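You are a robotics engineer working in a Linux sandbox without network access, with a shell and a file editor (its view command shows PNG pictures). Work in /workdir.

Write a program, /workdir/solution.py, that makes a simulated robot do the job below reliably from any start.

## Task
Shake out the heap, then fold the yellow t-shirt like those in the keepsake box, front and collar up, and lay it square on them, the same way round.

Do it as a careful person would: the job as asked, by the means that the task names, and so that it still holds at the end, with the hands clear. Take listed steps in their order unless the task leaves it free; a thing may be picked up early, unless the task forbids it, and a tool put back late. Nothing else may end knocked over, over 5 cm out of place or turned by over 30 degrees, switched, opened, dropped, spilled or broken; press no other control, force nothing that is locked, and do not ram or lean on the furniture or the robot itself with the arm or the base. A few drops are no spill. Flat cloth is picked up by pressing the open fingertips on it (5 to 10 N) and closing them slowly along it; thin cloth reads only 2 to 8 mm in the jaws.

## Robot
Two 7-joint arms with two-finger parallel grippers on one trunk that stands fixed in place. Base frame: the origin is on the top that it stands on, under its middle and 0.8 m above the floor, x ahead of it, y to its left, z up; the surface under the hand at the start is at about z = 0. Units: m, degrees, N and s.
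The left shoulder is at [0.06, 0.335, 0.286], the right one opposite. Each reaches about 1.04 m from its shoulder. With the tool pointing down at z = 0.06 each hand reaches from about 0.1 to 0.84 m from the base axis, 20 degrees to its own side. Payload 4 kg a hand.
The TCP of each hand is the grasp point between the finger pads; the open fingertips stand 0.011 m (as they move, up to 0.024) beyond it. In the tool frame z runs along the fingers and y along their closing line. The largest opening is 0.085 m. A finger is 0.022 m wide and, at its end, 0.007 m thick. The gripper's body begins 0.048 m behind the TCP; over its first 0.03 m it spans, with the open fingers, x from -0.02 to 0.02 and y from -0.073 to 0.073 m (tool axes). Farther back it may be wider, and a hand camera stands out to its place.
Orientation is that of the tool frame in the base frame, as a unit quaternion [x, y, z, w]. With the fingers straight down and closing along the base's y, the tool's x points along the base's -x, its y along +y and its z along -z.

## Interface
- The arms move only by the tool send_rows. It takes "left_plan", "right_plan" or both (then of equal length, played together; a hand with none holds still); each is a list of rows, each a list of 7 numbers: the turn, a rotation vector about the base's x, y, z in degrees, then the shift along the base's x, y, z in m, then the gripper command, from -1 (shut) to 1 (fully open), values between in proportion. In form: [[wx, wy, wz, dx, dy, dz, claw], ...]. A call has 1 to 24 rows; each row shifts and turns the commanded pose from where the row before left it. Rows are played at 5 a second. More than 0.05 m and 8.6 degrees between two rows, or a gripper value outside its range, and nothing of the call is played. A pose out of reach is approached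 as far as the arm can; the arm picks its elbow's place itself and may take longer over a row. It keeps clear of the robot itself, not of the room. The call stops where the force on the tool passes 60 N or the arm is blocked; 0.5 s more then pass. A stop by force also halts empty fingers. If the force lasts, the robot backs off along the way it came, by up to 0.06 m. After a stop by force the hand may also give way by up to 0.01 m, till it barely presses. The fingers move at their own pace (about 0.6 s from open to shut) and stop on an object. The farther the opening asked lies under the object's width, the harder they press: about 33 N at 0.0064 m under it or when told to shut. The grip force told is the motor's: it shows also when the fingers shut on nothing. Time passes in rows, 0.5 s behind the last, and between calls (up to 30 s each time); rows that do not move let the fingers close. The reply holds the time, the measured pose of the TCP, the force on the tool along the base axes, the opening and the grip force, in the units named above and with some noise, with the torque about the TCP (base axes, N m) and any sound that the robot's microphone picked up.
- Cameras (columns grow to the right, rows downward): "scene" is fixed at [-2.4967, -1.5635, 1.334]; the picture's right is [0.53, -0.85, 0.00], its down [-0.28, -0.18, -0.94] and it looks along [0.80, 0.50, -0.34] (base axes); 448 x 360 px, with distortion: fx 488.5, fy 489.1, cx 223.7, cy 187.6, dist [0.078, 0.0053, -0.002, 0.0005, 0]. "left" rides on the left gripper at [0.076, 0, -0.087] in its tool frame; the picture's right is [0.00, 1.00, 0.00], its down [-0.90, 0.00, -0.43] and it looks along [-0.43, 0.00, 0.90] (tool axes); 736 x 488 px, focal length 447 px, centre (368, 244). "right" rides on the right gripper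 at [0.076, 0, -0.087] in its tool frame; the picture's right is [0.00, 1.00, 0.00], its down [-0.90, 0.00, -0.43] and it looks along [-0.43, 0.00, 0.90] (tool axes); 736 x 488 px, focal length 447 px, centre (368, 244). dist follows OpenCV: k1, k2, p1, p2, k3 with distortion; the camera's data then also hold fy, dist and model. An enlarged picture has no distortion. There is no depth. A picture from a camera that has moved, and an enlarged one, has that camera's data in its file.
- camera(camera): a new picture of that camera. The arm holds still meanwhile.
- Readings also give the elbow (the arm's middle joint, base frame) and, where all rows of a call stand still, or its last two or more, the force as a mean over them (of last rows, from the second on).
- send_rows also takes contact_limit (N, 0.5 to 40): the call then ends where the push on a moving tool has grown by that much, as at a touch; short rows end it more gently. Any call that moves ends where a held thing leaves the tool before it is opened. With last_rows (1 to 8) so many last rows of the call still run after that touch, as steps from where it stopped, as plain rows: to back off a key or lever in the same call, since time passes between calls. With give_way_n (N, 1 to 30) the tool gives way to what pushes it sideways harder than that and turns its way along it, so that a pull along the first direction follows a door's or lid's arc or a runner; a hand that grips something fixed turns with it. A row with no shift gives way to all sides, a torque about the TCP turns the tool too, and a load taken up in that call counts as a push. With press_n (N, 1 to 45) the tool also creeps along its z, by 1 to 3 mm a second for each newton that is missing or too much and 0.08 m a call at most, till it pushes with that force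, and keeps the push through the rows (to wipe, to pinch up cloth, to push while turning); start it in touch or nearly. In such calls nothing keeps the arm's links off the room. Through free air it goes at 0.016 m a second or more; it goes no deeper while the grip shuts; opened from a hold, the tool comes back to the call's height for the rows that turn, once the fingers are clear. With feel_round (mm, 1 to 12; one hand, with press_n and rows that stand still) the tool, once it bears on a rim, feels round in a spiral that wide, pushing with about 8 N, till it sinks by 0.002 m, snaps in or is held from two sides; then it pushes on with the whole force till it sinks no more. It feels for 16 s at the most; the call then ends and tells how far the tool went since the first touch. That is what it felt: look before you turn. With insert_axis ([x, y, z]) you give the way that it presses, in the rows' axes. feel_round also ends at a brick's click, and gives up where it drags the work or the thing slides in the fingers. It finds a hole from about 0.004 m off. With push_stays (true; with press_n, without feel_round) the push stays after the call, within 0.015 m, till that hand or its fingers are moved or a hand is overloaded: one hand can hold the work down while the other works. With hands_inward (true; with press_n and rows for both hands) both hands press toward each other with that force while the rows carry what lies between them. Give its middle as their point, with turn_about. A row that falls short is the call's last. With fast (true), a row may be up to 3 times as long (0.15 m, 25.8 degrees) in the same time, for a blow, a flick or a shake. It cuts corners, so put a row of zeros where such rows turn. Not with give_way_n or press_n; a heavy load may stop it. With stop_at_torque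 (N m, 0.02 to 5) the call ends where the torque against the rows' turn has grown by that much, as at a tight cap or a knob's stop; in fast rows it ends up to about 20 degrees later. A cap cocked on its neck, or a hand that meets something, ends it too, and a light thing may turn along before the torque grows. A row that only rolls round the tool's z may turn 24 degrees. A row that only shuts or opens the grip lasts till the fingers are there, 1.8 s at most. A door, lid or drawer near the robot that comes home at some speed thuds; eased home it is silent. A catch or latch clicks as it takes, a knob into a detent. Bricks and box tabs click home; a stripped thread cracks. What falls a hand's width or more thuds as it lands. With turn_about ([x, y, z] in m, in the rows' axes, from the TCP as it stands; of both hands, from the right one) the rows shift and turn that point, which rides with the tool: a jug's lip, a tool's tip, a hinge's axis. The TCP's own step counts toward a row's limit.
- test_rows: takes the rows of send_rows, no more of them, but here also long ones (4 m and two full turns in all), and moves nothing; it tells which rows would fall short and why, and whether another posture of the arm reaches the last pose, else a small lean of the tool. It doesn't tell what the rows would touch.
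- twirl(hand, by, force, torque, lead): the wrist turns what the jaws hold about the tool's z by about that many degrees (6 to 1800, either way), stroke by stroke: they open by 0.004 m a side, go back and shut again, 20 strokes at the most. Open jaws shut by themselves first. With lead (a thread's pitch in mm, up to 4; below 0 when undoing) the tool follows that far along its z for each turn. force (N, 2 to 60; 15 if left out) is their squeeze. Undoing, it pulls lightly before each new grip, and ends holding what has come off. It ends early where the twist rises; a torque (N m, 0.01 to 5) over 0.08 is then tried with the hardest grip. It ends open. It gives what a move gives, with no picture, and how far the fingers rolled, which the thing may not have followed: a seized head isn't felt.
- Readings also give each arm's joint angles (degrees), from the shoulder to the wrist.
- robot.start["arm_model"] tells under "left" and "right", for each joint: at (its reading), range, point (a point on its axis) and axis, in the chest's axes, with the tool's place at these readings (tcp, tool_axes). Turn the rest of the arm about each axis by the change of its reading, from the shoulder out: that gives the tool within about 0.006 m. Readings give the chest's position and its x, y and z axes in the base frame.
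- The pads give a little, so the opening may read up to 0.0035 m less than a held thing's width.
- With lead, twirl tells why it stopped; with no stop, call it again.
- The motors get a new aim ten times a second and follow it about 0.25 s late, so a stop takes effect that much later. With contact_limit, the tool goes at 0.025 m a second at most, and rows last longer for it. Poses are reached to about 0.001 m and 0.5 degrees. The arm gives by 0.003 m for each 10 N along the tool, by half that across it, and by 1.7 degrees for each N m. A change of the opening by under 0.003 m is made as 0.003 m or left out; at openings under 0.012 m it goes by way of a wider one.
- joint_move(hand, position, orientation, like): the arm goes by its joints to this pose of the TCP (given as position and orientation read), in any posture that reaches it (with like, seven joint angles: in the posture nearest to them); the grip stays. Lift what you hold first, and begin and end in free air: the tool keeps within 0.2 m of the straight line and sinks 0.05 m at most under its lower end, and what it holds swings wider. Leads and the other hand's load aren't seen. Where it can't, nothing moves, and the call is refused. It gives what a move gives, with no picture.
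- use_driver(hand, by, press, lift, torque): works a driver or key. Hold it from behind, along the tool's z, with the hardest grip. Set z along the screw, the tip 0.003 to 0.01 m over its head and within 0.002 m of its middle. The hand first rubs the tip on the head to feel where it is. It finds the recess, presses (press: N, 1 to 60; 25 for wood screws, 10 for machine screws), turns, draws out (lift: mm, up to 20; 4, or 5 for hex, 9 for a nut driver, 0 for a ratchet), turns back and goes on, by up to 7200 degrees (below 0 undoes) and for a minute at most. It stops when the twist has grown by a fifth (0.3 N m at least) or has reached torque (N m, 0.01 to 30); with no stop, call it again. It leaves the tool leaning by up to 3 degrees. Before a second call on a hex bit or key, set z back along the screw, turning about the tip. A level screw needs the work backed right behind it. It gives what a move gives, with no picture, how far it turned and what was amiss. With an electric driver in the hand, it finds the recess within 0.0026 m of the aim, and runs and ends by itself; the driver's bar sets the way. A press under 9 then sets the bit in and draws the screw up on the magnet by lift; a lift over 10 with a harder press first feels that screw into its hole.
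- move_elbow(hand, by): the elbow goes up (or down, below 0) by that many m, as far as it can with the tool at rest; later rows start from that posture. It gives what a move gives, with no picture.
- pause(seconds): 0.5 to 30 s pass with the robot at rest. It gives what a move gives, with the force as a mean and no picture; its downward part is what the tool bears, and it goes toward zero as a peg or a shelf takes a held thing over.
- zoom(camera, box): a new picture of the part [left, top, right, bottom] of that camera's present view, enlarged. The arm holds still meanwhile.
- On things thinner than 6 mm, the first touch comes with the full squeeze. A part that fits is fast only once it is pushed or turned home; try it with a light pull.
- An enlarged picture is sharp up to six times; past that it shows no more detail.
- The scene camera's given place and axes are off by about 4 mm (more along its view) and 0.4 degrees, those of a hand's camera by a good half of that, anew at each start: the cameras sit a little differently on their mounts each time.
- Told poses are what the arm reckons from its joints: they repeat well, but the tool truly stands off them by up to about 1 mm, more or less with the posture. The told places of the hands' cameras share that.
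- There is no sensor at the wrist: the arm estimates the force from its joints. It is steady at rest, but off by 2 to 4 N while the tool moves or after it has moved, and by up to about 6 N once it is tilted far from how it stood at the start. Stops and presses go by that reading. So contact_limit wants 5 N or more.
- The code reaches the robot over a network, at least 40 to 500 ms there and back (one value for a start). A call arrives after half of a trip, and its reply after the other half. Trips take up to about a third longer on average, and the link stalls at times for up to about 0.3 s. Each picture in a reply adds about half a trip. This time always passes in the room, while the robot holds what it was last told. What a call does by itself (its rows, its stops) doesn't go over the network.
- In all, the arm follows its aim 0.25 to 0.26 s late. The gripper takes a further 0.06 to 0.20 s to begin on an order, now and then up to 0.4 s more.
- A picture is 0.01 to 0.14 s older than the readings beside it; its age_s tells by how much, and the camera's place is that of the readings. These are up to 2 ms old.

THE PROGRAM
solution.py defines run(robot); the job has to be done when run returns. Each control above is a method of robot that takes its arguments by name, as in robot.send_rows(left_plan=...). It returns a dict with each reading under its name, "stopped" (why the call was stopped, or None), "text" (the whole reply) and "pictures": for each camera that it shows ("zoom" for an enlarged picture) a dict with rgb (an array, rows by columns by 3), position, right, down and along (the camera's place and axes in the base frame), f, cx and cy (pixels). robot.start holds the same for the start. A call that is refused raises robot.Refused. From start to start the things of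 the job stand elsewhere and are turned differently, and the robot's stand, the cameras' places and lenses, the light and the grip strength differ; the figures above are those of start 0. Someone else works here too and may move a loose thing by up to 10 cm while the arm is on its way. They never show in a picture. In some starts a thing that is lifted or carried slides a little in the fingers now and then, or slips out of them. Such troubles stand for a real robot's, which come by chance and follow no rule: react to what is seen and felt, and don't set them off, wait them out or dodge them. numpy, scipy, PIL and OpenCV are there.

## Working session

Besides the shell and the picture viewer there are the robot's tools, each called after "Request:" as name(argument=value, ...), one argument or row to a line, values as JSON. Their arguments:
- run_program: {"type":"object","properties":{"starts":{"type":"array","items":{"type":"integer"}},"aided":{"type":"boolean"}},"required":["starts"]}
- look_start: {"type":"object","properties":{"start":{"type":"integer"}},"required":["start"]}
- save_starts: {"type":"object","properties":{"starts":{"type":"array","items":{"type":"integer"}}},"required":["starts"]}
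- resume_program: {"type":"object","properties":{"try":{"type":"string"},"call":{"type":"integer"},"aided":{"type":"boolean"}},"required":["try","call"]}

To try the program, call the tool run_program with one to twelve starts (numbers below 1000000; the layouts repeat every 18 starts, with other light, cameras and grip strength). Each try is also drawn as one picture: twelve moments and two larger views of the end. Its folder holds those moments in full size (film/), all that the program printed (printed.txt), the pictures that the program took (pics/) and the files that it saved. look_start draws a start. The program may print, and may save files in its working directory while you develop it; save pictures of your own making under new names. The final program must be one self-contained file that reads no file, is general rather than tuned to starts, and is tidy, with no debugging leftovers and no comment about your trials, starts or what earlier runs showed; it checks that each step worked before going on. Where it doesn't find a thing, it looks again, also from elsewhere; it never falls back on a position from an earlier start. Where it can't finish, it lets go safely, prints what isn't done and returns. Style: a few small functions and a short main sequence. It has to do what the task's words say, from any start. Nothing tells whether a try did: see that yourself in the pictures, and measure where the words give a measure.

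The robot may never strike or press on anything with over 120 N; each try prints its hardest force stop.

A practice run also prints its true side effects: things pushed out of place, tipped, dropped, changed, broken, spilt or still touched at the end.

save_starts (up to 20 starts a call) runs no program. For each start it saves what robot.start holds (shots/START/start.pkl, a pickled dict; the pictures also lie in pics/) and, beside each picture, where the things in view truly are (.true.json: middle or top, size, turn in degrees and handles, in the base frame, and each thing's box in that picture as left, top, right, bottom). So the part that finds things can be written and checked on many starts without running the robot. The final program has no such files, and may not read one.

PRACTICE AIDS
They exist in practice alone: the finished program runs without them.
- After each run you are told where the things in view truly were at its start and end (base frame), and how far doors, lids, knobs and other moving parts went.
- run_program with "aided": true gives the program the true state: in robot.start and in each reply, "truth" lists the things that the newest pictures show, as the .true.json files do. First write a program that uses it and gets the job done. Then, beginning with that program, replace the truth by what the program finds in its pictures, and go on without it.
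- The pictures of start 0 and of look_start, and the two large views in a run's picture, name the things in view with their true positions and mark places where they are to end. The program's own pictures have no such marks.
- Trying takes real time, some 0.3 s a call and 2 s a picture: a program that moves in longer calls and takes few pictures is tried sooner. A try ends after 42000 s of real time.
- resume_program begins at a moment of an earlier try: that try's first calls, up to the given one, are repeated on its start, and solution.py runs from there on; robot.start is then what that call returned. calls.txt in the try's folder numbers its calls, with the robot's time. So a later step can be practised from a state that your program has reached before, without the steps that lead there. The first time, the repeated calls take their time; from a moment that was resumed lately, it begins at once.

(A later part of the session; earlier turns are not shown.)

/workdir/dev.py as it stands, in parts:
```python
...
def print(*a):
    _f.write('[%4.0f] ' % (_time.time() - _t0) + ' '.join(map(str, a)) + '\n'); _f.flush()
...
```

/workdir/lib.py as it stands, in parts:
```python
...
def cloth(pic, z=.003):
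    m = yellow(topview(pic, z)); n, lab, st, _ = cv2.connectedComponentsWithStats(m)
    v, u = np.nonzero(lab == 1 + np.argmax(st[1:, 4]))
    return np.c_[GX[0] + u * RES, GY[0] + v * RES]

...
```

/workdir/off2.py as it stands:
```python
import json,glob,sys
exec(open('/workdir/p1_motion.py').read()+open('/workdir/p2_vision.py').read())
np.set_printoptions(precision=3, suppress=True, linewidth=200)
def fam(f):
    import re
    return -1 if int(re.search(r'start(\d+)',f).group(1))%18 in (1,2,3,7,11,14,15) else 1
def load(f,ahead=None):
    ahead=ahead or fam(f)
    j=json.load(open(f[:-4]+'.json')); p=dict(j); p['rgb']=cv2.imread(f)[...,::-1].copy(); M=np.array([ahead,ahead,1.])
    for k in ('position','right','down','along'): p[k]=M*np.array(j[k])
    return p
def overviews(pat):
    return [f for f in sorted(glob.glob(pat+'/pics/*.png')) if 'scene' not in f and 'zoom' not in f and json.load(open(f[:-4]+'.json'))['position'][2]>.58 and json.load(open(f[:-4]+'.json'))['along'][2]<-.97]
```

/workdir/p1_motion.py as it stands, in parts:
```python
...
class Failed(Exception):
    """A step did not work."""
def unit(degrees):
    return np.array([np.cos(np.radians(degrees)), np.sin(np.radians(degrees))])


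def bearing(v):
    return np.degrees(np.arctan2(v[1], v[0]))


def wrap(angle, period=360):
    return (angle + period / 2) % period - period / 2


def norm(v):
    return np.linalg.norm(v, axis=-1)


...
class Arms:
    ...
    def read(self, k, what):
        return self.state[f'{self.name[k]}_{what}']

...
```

View /workdir/my/a.png

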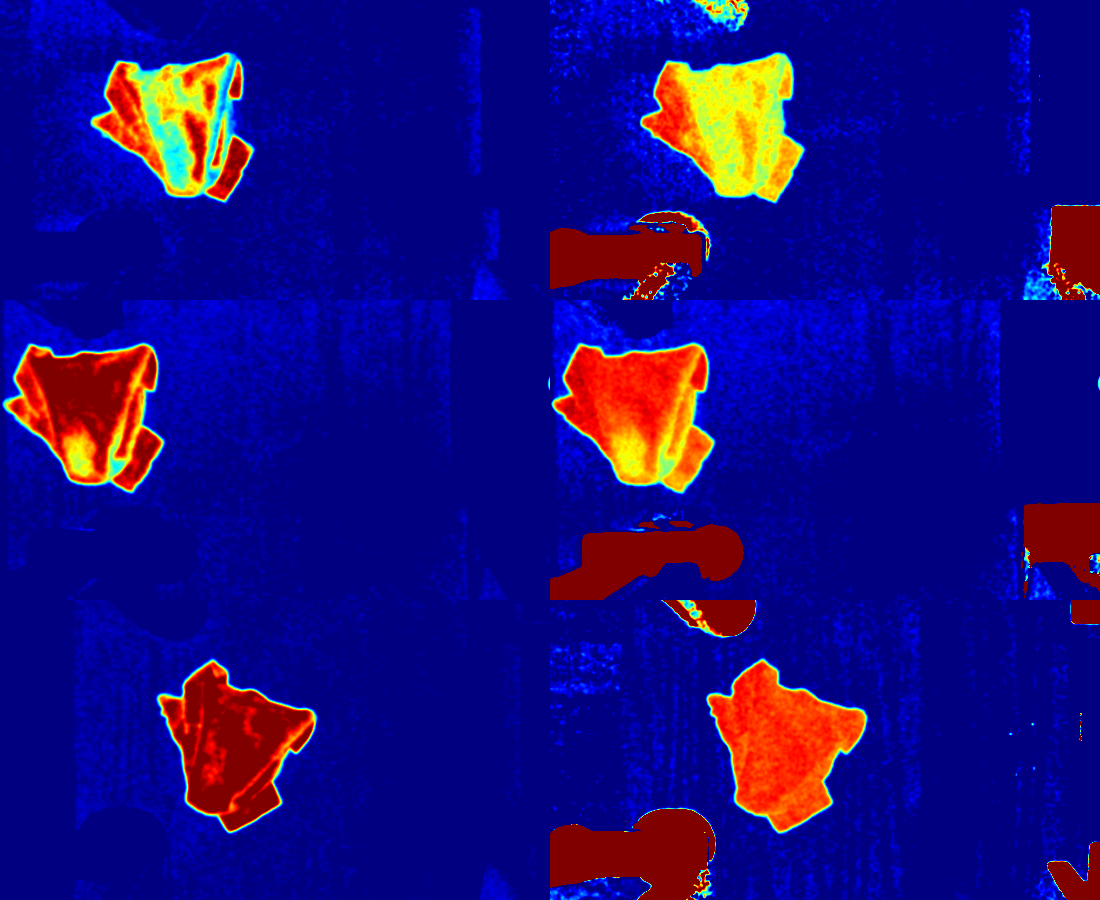

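```bash
cd /workdir && cat > p2_vision.py <<'E'


# ---------------------------------------------------------------- seeing

class Frame:
    """A garment's place: u runs from the origin toward the collar, v to the left of that."""

    def __init__(self, origin, turn, width=0., length=0., top=0.):
        self.origin, self.turn = np.array(origin, float), turn
        self.width, self.length, self.top = width, length, top

    def at(self, u, v):
        return self.origin + unit(self.turn) * u + unit(self.turn + 90) * v

    def local(self, points):
        return (points - self.origin) @ unit(self.turn), (points - self.origin) @ unit(self.turn + 90)


def colours(picture):
    """Hue, saturation and brightness."""
    smooth = cv2.GaussianBlur(picture['rgb'].astype(np.float32) / 255, (0, 0), 1.2)
    return cv2.split(cv2.cvtColor(smooth, cv2.COLOR_RGB2HSV))


def table_hue(picture):
    hue, saturation, value = colours(picture)
    wood = (hue > 15) & (hue < 50) & (saturation > .15) & (value > .2)
    return np.median(hue[wood & (value >= np.median(value[wood]))]) if wood.any() else 32.


def yellow(picture):
    hue, saturation, value = colours(picture)
    return (abs(hue - picture['table'] - 16) < 10.5) & (saturation > .33) & (value > .13)


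def patches(mask, least=400):
    """The connected parts of a mask with their holes filled, the largest first."""
    mask = cv2.morphologyEx(mask.astype(np.uint8), cv2.MORPH_OPEN, np.ones((3, 3), np.uint8))
    outlines = sorted(cv2.findContours(mask, cv2.RETR_EXTERNAL, cv2.CHAIN_APPROX_SIMPLE)[0], key=cv2.contourArea, reverse=True)
    return [cv2.drawContours(np.zeros_like(mask), [c], 0, 1, -1) > 0 for c in outlines if cv2.contourArea(c) > least]


def rays(picture, mask):
    row, column = np.nonzero(mask)
    return (picture['along'] + np.outer((column - picture['cx']) / picture['f'], picture['right'])
            + np.outer((row - picture['cy']) / picture['f'], picture['down']))


def on_level(picture, mask, z):
    """Where the mask's pixels lie if they are at height z."""
    d = rays(picture, mask)
    return picture['position'][:2] + d[:, :2] * (z - picture['position'][2]) / d[:, 2:]


def pixel_area(picture, z):
    return ((picture['position'][2] - z) / picture['f']) ** 2


def crossing(eyes, directions):
    """The point nearest to all these lines of sight."""
    across = [np.eye(3) - np.outer(d, d) / (d @ d) for d in directions]
    return np.linalg.solve(sum(across), sum(a @ eye for a, eye in zip(across, eyes)))


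class Cloth:
    """The yellow shirt as seen from above: the points that it covers, and those of the print on its front."""

    def __init__(self, picture, z):
        hue, saturation, value = colours(picture)
        found = patches(yellow(picture))
        whole = found[0] if found else np.zeros(hue.shape, bool)
        coloured = ((abs(hue - picture['table'] - 10) > 22) | (saturation < .2)) & (value > .25)
        self.points, self.mark = on_level(picture, whole, z), on_level(picture, whole & coloured, z)
        self.cell = pixel_area(picture, z)
        self.area = self.cell * len(self.points)
        self.front_up = self.cell * len(self.mark) > 6e-4


def extent(along, across, at, half=.004):
    """The least and greatest of 'along' among the points where 'across' is near 'at'."""
    cut = along[abs(across - at) < half]
    if not len(cut):
        raise Failed('the shirt does not have the expected shape')
    return np.array([cut.min(), cut.max()])


def slope(x, y):
    """The angle of a line through the points, heedless of a few strays."""
    i, j = np.triu_indices(len(x), 3)
    return np.degrees(np.arctan(np.median((y[j] - y[i]) / (x[j] - x[i]))))


def near_edge(cloth, turn):
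    """The frame on the middle of the cloth's straight edge that faces away from about this direction."""
    frame = Frame(cloth.points.mean(0), turn)
    places = np.arange(-.07, .071, .01)
    for _ in range(2):
        u, v = frame.local(cloth.points)
        frame.turn -= slope(places, np.array([extent(u, v, x)[0] for x in places]))
    u, v = frame.local(cloth.points)
    edge = np.median([extent(u, v, x)[0] for x in places])
    sides = extent(v, u, edge + .018)
    return Frame(frame.at(edge, sides.mean()), frame.turn, np.ptp(sides), u.max() - edge)


def find_hem(cloth, pile, depth=.1):
    """The shirt's frame on the middle of its hem, if the hem end lies open toward the robot."""
    def band(turn):
        u, v = Frame((0, 0), turn).local(cloth.points)
        v = v[u < np.percentile(u, .5) + depth]
        return cloth.cell * len(v) / (np.ptp(v) * depth), np.ptp(v), turn
    fill, width, turn = max(band(t) for t in range(-40, 41, 2))
    if fill < .85 or not 1.35 < width / pile.width < 1.85:
        return None
    frame = near_edge(cloth, turn)
    u, v = frame.local(cloth.points)
    sides = np.median([extent(v, u, x) for x in np.arange(.03, depth, .01)], axis=0)
    return Frame(frame.at(0, sides.mean()), frame.turn, np.ptp(sides), frame.length)


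def lies_flat(cloth, shirt):
    """Whether the body lies at its full length and width, with the collar in line with the hem."""
    if shirt.length < 1.22 * shirt.width:
        return False
    u, v = shirt.local(cloth.points)
    waist, collar = extent(v, u, .42 * shirt.length), extent(v, u, shirt.length - .022)
    return np.ptp(waist) > .93 * shirt.width and abs(collar.mean() - waist.mean()) < .03


def sleeve_ends(cloth):
    """The ends of both sleeves of a shirt that was laid by a sleeve and the opposite hem corner."""
    points = cloth.points
    ends = [points[np.argmax(points @ [.6, k])] for k in BOTH]
    reach = np.array([norm(points - end) for end in ends])
    aside = (points - ends[0]) @ unit(bearing(ends[1] - ends[0]) - 90)
    if aside.max() < .1:
        raise Failed('the shirt did not open')
    free = np.argmax(reach.max(0) * (aside > .09))
    return dict(zip(BOTH, sorted([points[free], ends[reach[:, free].argmax()]], key=lambda p: -p[1])))


def lowest_point(pictures, hook):
    """The lowest end of the shirt that hangs from hook, from two views side by side."""
    eyes = [p['position'] for p in pictures]
    forward = np.r_[unit(bearing(eyes[1] - eyes[0]) + 90), 0]
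    forward *= np.sign((hook - eyes[0]) @ forward)
    sights = []
    for picture, eye in zip(pictures, eyes):
        found = patches(yellow(picture))
        if not found:
            raise Failed('the hanging shirt is not in view')
        d = rays(picture, found[0])
        d *= ((hook - eye) @ forward) / (d @ forward)[:, None]
        sights.append(d[d[:, 2] < d[:, 2].min() + .015].mean(0))
    return crossing(eyes, sights)


def pile_colour(picture):
    hue, saturation, value = colours(picture)
    return saturation * ((hue > 150) & (hue < 280) & (value > .25))


def find_pile(picture, z=.035):
    """The frame on the middle of the folded shirt in the box: a plain coloured oblong with a collar at one end."""
    colour = pile_colour(picture)
    for least in (.32, .26, .2, .15, .1):
        for core in patches(colour > least, 8000):
            patch = max(patches(colour > .6 * np.median(colour[core])), key=lambda p: (p & core).sum())
            points = on_level(picture, patch, z)
            middle, size, angle = cv2.minAreaRect(points.astype(np.float32))
            cut_off = patch[[0, -1]].any() or patch[:, [0, -1]].any()
            if cut_off or not .14 < min(size) <= max(size) < .25 or len(points) * pixel_area(picture, z) < .85 * np.prod(size):
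                continue
            ends = [Frame(middle, wrap(angle + t)) for t in (0, 90, 180, 270)]
            widths = [np.ptp(v[u > u.max() - .012]) for u, v in (end.local(points) for end in ends)]
            if min(widths) < .7 * min(size):
                return squared(ends[np.argmin(widths)], points)


def squared(frame, points):
    """The frame turned along the two sides of these points, and set on the middle of them."""
    places = np.arange(-.06, .061, .01)
    u, v = frame.local(points)
    frame.turn += slope(places, np.array([extent(v, u, x).mean() for x in places]))
    u, v = frame.local(points)
    return Frame(frame.at((u.min() + u.max()) / 2, (v.min() + v.max()) / 2), frame.turn, np.ptp(v), np.ptp(u))


def free_limit(picture):
    """How far ahead the table is free."""
    hue, saturation, _ = colours(picture)
    bare = ((abs(hue - picture['table']) < 8) & (saturation > .2)) | yellow(picture)
    x, y = on_level(picture, ~bare, .008).T
    counts, edges = np.histogram(x[(y > .05) & (y < .3)], np.arange(.3, .6, .005))
    taken = counts * pixel_area(picture, 0) > .4 * .25 * .005
    return edges[np.argmax(taken)] if taken.any() else edges[-1]
E
cat >> off2.py <<'E'
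_load=load
def load(f,ahead=None,cal=None):
    p=_load(f,ahead); p['table']=table_hue(_load(cal,ahead) if cal else p); return p
E
python3 - <<'E'
exec(open('/workdir/off2.py').read())
for r in sorted(glob.glob('runs/025*')):
    out=[r[9:]]
    for f in sorted(glob.glob(r+'/pics/00[78]*.png')):
        p=load(f,1); q=find_pile(p); out+=[f[-9:-4],round(float(p['table']),1), q and (q.origin,round(q.turn,1),round(q.width,3),round(q.length,3))]
    print(*out)
    p=load(overviews(r)[0]); c=Cloth(p,.025); print('   table',round(float(p['table']),1),'limit',round(free_limit(p),3),'heap',c.points.mean(0),round(c.area,4),c.front_up,find_hem(c,Frame((0,0),0,.18)))
    fs=[f for f in sorted(glob.glob(r+'/pics/0[23]*.png')) if abs(json.load(open(f[:-4]+'.json'))['position'][2]-.45)<.01]
    ps=[load(f) for f in fs]; qs=[find_pile(p) for p in ps]
    print('   ',[q and (q.origin,round(q.turn,1),round(q.width,3),round(q.length,3)) for q in qs], all(qs) and crossing([p['position'] for p in ps],[np.r_[q.origin,.035]-p['position'] for p,q in zip(ps,qs)]))
pile=Frame((0,0),0,.18)
for f in sum([overviews(r) for r in ('runs/008*','runs/009*','runs/018*','runs/019*')],[]):
    c=Cloth(load(f),.005); h=find_hem(c,pile)
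    try: s=sleeve_ends(c)
    except Failed as e: s=e
    print(f[5:-4].replace('pics/',''),round(c.area,3),c.front_up,h and (h.origin,round(h.turn),round(h.width,3),round(h.length,3),lies_flat(c,h)),s)
E
```

```text
start10 _left 33.8 None right 34.9 None
   table 34.3 limit 0.49 heap [0.076 0.166] 0.0282 False None
    [None, None] False
start11 _left 30.2 None right 29.4 None
   table 30.4 limit 0.44 heap [0.046 0.163] 0.0284 False None
    [None, (array([-0.02 ,  0.523]), np.float64(2.3), np.float64(0.174), np.float64(0.191))] False
start14 _left 30.7 None right 30.9 None
   table 30.7 limit 0.45 heap [-0.043  0.182] 0.0296 False None
    [None, None] False
start16 _left 37.4 None right 39.2 None
   table 38.8 limit 0.545 heap [0.148 0.136] 0.0281 False None
    [None, None] False
start3 _left 34.7 None right 37.2 None
   table 34.6 limit 0.44 heap [0.017 0.169] 0.0291 False None
    [None, (array([-0.022,  0.527]), np.float64(2.3), np.float64(0.174), np.float64(0.191))] False
008_start15/046_left 0.066 False None {1: array([0.183, 0.205]), -1: array([ 0.351, -0.183])}
008_start15/060_left 0.074 False (array([0.096, 0.033]), 0, np.float64(0.297), np.float64(0.254), False) {1: array([0.108, 0.182]), -1: array([ 0.339, -0.19 ])}
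008_start15/075_left 0.069 False (array([0.127, 0.039]), 7, np.float64(0.271), np.float64(0.27), False) {1: array([0.376, 0.183]), -1: array([ 0.126, -0.119])}
008_start2/047_left 0.062 False None {1: array([0.179, 0.166]), -1: array([ 0.366, -0.198])}
008_start2/062_left 0.079 False (array([0.11, 0.03]), 4, np.float64(0.298), np.float64(0.295), False) {1: array([0.103, 0.182]), -1: array([ 0.386, -0.169])}
008_start2/077_left 0.072 False (array([0.129, 0.008]), -7, np.float64(0.292), np.float64(0.272), False) {1: array([0.151, 0.177]), -1: array([ 0.384, -0.126])}
008_start8/035_right 0.068 False None {1: array([0.22 , 0.206]), -1: array([ 0.394, -0.191])}
008_start8/051_right 0.047 False None {1: array([0.205, 0.204]), -1: array([ 0.389, -0.194])}
008_start8/068_right 0.061 False (array([0.187, 0.048]), -6, np.float64(0.273), np.float64(0.254), False) {1: array([0.199, 0.189]), -1: array([ 0.41 , -0.084])}
008_start9/035_right 0.065 False None {1: array([0.225, 0.212]), -1: array([ 0.393, -0.185])}
008_start9/051_right 0.074 False (array([0.142, 0.021]), 2, np.float64(0.296), np.float64(0.258), False) {1: array([0.141, 0.169]), -1: array([ 0.397, -0.186])}
008_start9/068_right 0.076 False None {1: array([0.43 , 0.177]), -1: array([ 0.166, -0.114])}
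009_start9/068_right 0.108 True (array([0.091, 0.047]), 7, np.float64(0.289), np.float64(0.373), np.True_) {1: array([0.089, 0.188]), -1: array([ 0.38 , -0.121])}
018_start9/069_right 0.108 True (array([0.091, 0.047]), 7, np.float64(0.29), np.float64(0.373), np.True_) {1: array([0.089, 0.188]), -1: array([ 0.383, -0.119])}
018_start9/086_right 0.059 True None {1: array([0.235, 0.21 ]), -1: array([ 0.357, -0.13 ])}
019_start9/087_right 0.059 True None {1: array([0.235, 0.21 ]), -1: array([ 0.358, -0.13 ])}
019_start9/088_right 0.059 True None {1: array([0.235, 0.21 ]), -1: array([ 0.356, -0.131])}
019_start9/107_right 0.033 True None {1: array([0.419, 0.145]), -1: array([ 0.24 , -0.019])}
```

```bash
cd /workdir && python3 - <<'E'
exec(open('/workdir/off2.py').read())
for f in ['runs/025_start16/pics/007_left.png','runs/025_start14/pics/008_right.png','runs/025_start10/pics/021_left.png']:
    p=load(f,1); colour=pile_colour(p); core=patches(colour>.22,8000)[0]
    patch = max(patches(colour > .6 * np.median(colour[core])), key=lambda p: (p & core).sum())
    points = on_level(p, patch, .035); middle, size, angle = cv2.minAreaRect(points.astype(np.float32))
    ends = [Frame(middle, wrap(angle + t)) for t in (0, 90, 180, 270)]
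    print(middle,size,angle,len(points)*pixel_area(p,.035)/np.prod(size),[np.array([np.ptp(v[u > u.max() - d]) for u, v in (end.local(points) for end in ends)]) for d in (.005,.008,.012,.02)])
E
```

```text
(0.08125874400138855, 0.5254907011985779) (0.19054432213306427, 0.17139564454555511) 1.1940799951553345 0.9100839110240817 [array([0.099, 0.144, 0.106, 0.145]), array([0.105, 0.151, 0.14 , 0.159]), array([0.123, 0.159, 0.152, 0.164]), array([0.151, 0.169, 0.161, 0.171])]
(0.017044037580490112, -0.5767059326171875) (0.1880185455083847, 0.16987420618534088) 0.7264864444732666 0.9075133472547643 [array([0.111, 0.118, 0.101, 0.136]), array([0.141, 0.158, 0.108, 0.149]), array([0.151, 0.164, 0.125, 0.156]), array([0.158, 0.171, 0.152, 0.165])]Traceback (most recent call last):
  File "<stdin>", line 3, in <module>
  File "<string>", line 16, in load
  File "<string>", line 9, in load
FileNotFoundError: [Errno 2] No such file or directory: 'runs/025_start10/pics/021_left.json'
```

```bash
cd /workdir && python3 - <<'E'
exec(open('/workdir/off2.py').read())
fs=[f for f in sorted(glob.glob('runs/025*/pics/0[0-3]*.png')) if 'scene' not in f and .44<json.load(open(f[:-4]+'.json'))['position'][2]<.51]
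for f in fs:
    p=load(f,1); colour=pile_colour(p); c=patches(colour>.23,12000)
    if not c: continue
    core=c[0]
    patch = max(patches(colour > .6 * np.median(colour[core])), key=lambda p: (p & core).sum())
    points = on_level(p, patch, .035); middle, size, angle = cv2.minAreaRect(points.astype(np.float32))
    ends = [Frame(middle, wrap(angle + t)) for t in (0, 90, 180, 270)]; ends.sort(key=lambda e:wrap(e.turn+45+(0 if fam(f)>0 else 180))%360)
    val=colours(p)[2]; hp=(cv2.GaussianBlur(val,(0,0),5)-val)[patch]/np.median(val[patch])
    L=[e.local(points) for e in ends]
    print(f[9:-4],np.array(size),np.array([np.mean([extent(u,v,x)[1] for x in (-.04,.04)])-extent(u,v,0)[1] for u,v in L])*1000, np.array([hp[(u>.03)&(u<.075)&(abs(v)<.04)].std() for u,v in L]))
E
```

```text
start10/pics/007_left [0.19 0.17] [ 7.705  0.052 -2.618 -1.996] [0.041 0.021 0.016 0.017]
start10/pics/020_left [0.191 0.171] [ 7.805  0.493 -2.641 -1.81 ] [0.038 0.019 0.015 0.017]
start10/pics/023_left [0.19  0.173] [ 6.832 -0.324 -2.401 -1.401] [0.038 0.02  0.015 0.017]
start11/pics/008_right [0.189 0.17 ] [ 7.254  0.527 -2.119 -2.024] [0.04  0.022 0.015 0.017]
start11/pics/034_right [0.189 0.171] [ 6.92   0.484 -2.341 -1.859] [0.038 0.02  0.015 0.017]
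start11/pics/036_right [0.189 0.174] [ 7.869 -0.437 -1.883 -1.401] [0.038 0.023 0.015 0.017]
start14/pics/008_right [0.188 0.17 ] [ 7.779  0.057 -2.1   -1.046] [0.038 0.02  0.014 0.015]
start14/pics/033_right [0.189 0.169] [ 6.954  0.467 -2.855 -0.94 ] [0.038 0.019 0.015 0.016]
start14/pics/036_right [0.189 0.172] [ 6.484 -0.381 -2.797 -1.861] [0.037 0.021 0.015 0.016]
start16/pics/007_left [0.191 0.171] [ 6.703  0.509 -2.624 -1.052] [0.038 0.019 0.015 0.014]
start16/pics/021_left [0.19  0.172] [ 6.939 -0.388 -1.919 -1.396] [0.036 0.017 0.014 0.014]
start16/pics/023_left [0.19  0.173] [ 6.906 -0.006 -1.881 -0.928] [0.035 0.021 0.015 0.014]
start3/pics/008_right [0.19  0.171] [ 7.76   0.457 -2.163 -1.517] [0.025 0.011 0.005 0.004]
start3/pics/033_right [0.191 0.172] [ 7.392  0.443 -3.226 -0.934] [0.036 0.019 0.015 0.015]
start3/pics/036_right [0.19  0.174] [ 6.916 -0.434 -2.731 -1.394] [0.035 0.022 0.015 0.014]
```

```bash
cd /workdir && python3 - <<'E'
s=open('p2_vision.py').read()
s=s.replace("""            widths = [np.ptp(v[u > u.max() - .012]) for u, v in (end.local(points) for end in ends)]
            if min(widths) < .7 * min(size):
                return squared(ends[np.argmin(widths)], points)
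""","""            notch = [np.dot([extent(*end.local(points), v)[1] for v in (-.04, 0, .04)], [.5, -1, .5]) for end in ends]
            if max(notch) > .003:
                return squared(ends[np.argmax(notch)], points)
""").replace("a plain coloured oblong with a collar at one end","a coloured oblong with the neck's notch at one end")
s=s.replace("not 1.35 < width / pile.width < 1.85","not 1.45 < width / pile.width < 1.95")
open('p2_vision.py','w').write(s)
E
python3 - <<'E'
exec(open('/workdir/off2.py').read())
for r in sorted(glob.glob('runs/025*')):
    out=[r[9:]]
    for f in sorted(glob.glob(r+'/pics/00[78]*.png')):
        p=load(f,1); q=find_pile(p); out+=[f[-9:-4], q and (q.origin,float(round(q.turn,1)))]
    print(*out)
    fs=[f for f in sorted(glob.glob(r+'/pics/0[23]*.png')) if abs(json.load(open(f[:-4]+'.json'))['position'][2]-.45)<.01]
    ps=[load(f) for f in fs]; qs=[find_pile(p) for p in ps]
    print('   ',[q and np.r_[q.origin,q.turn,q.width,q.length] for q in qs], all(qs) and crossing([p['position'] for p in ps],[np.r_[q.origin,.035]-p['position'] for p,q in zip(ps,qs)]))
pile=Frame((0,0),0,.171)
c=Cloth(load('runs/019_start9/pics/088_right.png'),.008); h=near_edge(c,0); u,v=h.local(c.mark); print(h.origin,h.turn,h.width,h.length,'mark',u.min(),u.max(),v.min(),v.max(),v.mean())
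u,v=h.local(c.points); print([extent(u,v,x)[1].round(3) for x in np.arange(-.1,.101,.02)], extent(v,u,h.length-.012))
c=Cloth(load('runs/018_start9/pics/069_right.png'),.005); h=find_hem(c,pile); u,v=h.local(c.mark); print(h.origin,h.turn,h.width,h.length,'mark',u.min(),u.max(),v.min(),v.max(),v.mean())
u,v=h.local(c.points); print([extent(v,u,x) for x in (.02,.06,.1,.16,.19,.35)],[extent(u,v,x)[0].round(3) for x in np.arange(-.12,.121,.04)])
for f in sorted(glob.glob('runs/00[78]*/pics/*.png')):
    j=json.load(open(f[:-4]+'.json'))
    if 'scene' in f or abs(j['position'][2]-.326)>.012 or j['along'][2]<-.6: continue
    p=load(f,cal=f[:f.rindex('/')]+'/000_'+f.split('_')[-1]); m=patches(yellow(p)); print(f[5:-4].replace('pics/',''),[int(x.sum()) for x in m[:3]],np.nonzero(m[0])[0].max(),end=' | ')
E
grep -h "blue t" shots/*/pics/*.true.json -l | head -3; python3 -c "
import json,glob
for f in glob.glob('/workdir/shots/*/pics/*scene.true.json'):
    for x in json.load(open(f))['things']:
        if 'folded' in x['name'] or 'box' == x['name'][-3:]: print(f[15:18],{k:v for k,v in x.items() if k!='box'})"
```

```text
start10 _left (array([0.03 , 0.575]), 2.1) right None
    [array([0.03 , 0.574, 1.874, 0.171, 0.191]), array([0.03 , 0.575, 2.445, 0.173, 0.191])] [0.03  0.575 0.034]
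start11 _left None right (array([ 0.022, -0.524]), -178.2)
    [array([-0.021,  0.522,  1.644,  0.171,  0.189]), array([-0.02 ,  0.523,  2.277,  0.174,  0.191])] [-0.02   0.522  0.033]
start14 _left None right (array([ 0.017, -0.576]), -178.7)
    [array([-0.024,  0.575,  1.342,  0.169,  0.19 ]), array([-0.025,  0.577,  1.832,  0.172,  0.19 ])] [-0.024  0.576  0.032]
start16 _left (array([0.082, 0.525]), 1.9) right None
    [array([0.082, 0.525, 1.672, 0.172, 0.191]), array([0.081, 0.526, 2.095, 0.174, 0.191])] [0.082 0.525 0.032]
start3 _left None right (array([ 0.02 , -0.524]), -177.9)
    [array([-0.023,  0.526,  1.807,  0.172,  0.191]), array([-0.022,  0.527,  2.316,  0.174,  0.191])] [-0.022  0.526  0.031]
[0.234 0.061] 5.450343505886877 0.2941631862307764 0.194512021040818 mark 0.039984503000478566 0.09647973210271489 -0.02801297271876403 0.025991632570978387 -0.002420831851273942
[np.float64(0.178), np.float64(0.179), np.float64(0.186), np.float64(0.195), np.float64(0.184), np.float64(0.181), np.float64(0.18), np.float64(0.182), np.float64(0.182), np.float64(0.169), np.float64(0.166)] [-0.079  0.06 ]
[0.091 0.047] 6.926057456320561 0.28961240663333265 0.372692370125019 mark 0.21634003043103514 0.27374559381174784 -0.037108247390167215 0.01597128724587704 -0.012694183686764329
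[array([-0.149,  0.142]), array([-0.144,  0.145]), array([-0.145,  0.145]), array([-0.148,  0.142]), array([-0.148,  0.141]), array([-0.098,  0.078])] [np.float64(-0.004), np.float64(-0.001), np.float64(0.001), np.float64(0.0), np.float64(-0.0), np.float64(0.001), np.float64(0.006)]
007_start1/022_left [10205, 499] 90 | 007_start1/025_left [10203, 686, 502] 90 | 007_start1/035_right [33122, 2135, 939] 202 | 007_start1/037_right [31419, 5299, 4955] 204 | 007_start15/024_left [14586, 1033, 817] 106 | 007_start15/026_left [12583, 728, 755] 102 | 007_start15/036_right [37049, 2290, 724] 214 | 007_start15/038_right [29588, 2325, 744] 209 | 007_start3/023_left [8174, 567] 98 | 007_start3/026_left [10904, 725, 453] 99 | 007_start3/036_right [32844] 187 | 007_start3/038_right [28871] 184 | 007_start5/012_right [16281, 508] 128 | 007_start5/014_right [17697, 617] 133 | 007_start5/025_left [36081, 491] 213 | 007_start5/027_left [30755] 215 | 007_start8/013_right [20198, 564, 519] 155 | 007_start8/015_right [19873, 654, 573] 159 | 007_start8/026_left [33453] 193 | 007_start8/028_left [30476] 192 | 007_start8/032_left [153454] 487 | 007_start9/013_right [15874, 800, 514] 114 | 007_start9/015_right [13591, 574, 463] 112 | 007_start9/025_left [34790] 199 | 007_start9/027_left [30495] 198 | 007_start9/031_left [215124] 487 | 008_start15/023_left [6309, 1039, 642] 95 | 008_start15/026_left [11242, 717, 638] 96 | 008_start15/034_right [39773, 2315, 989] 205 | 008_start15/036_right [34450, 2324, 1159] 205 | 008_start2/024_left [12395, 1861, 1301] 155 | 008_start2/027_left [11613, 2068, 1591] 157 | 008_start2/035_right [25413, 2937, 1788] 196 | 008_start2/037_right [29268, 1246, 482] 195 | 008_start8/012_right [18313, 560, 527] 135 | 008_start8/015_right [17701, 650, 589] 139 | 008_start8/023_left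 [29083] 192 | 008_start8/025_left [22686] 194 | 008_start9/012_right [13169, 914, 553] 101 | 008_start9/014_right [11547, 552, 461] 101 | 008_start9/023_left [42515] 202 | 008_start9/025_left [37762] 205 | shots/15/pics/000_left.true.json
shots/15/pics/000_right.true.json
shots/15/pics/000_scene.true.json
15/ {'name': 'folded blue t-shirt', 'centre': [0.021, -0.526, 0.034], 'size': [0.18, 0.199, 0.02], 'yaw': 91.0, 'tilt': 0, 'foot_top_z': [0.024, 0.045]}
15/ {'name': 'folded pink t-shirt', 'centre': [0.025, -0.519, 0.014], 'size': [0.18, 0.199, 0.02], 'yaw': 89.0, 'tilt': 0, 'foot_top_z': [0.002, 0.026]}
```

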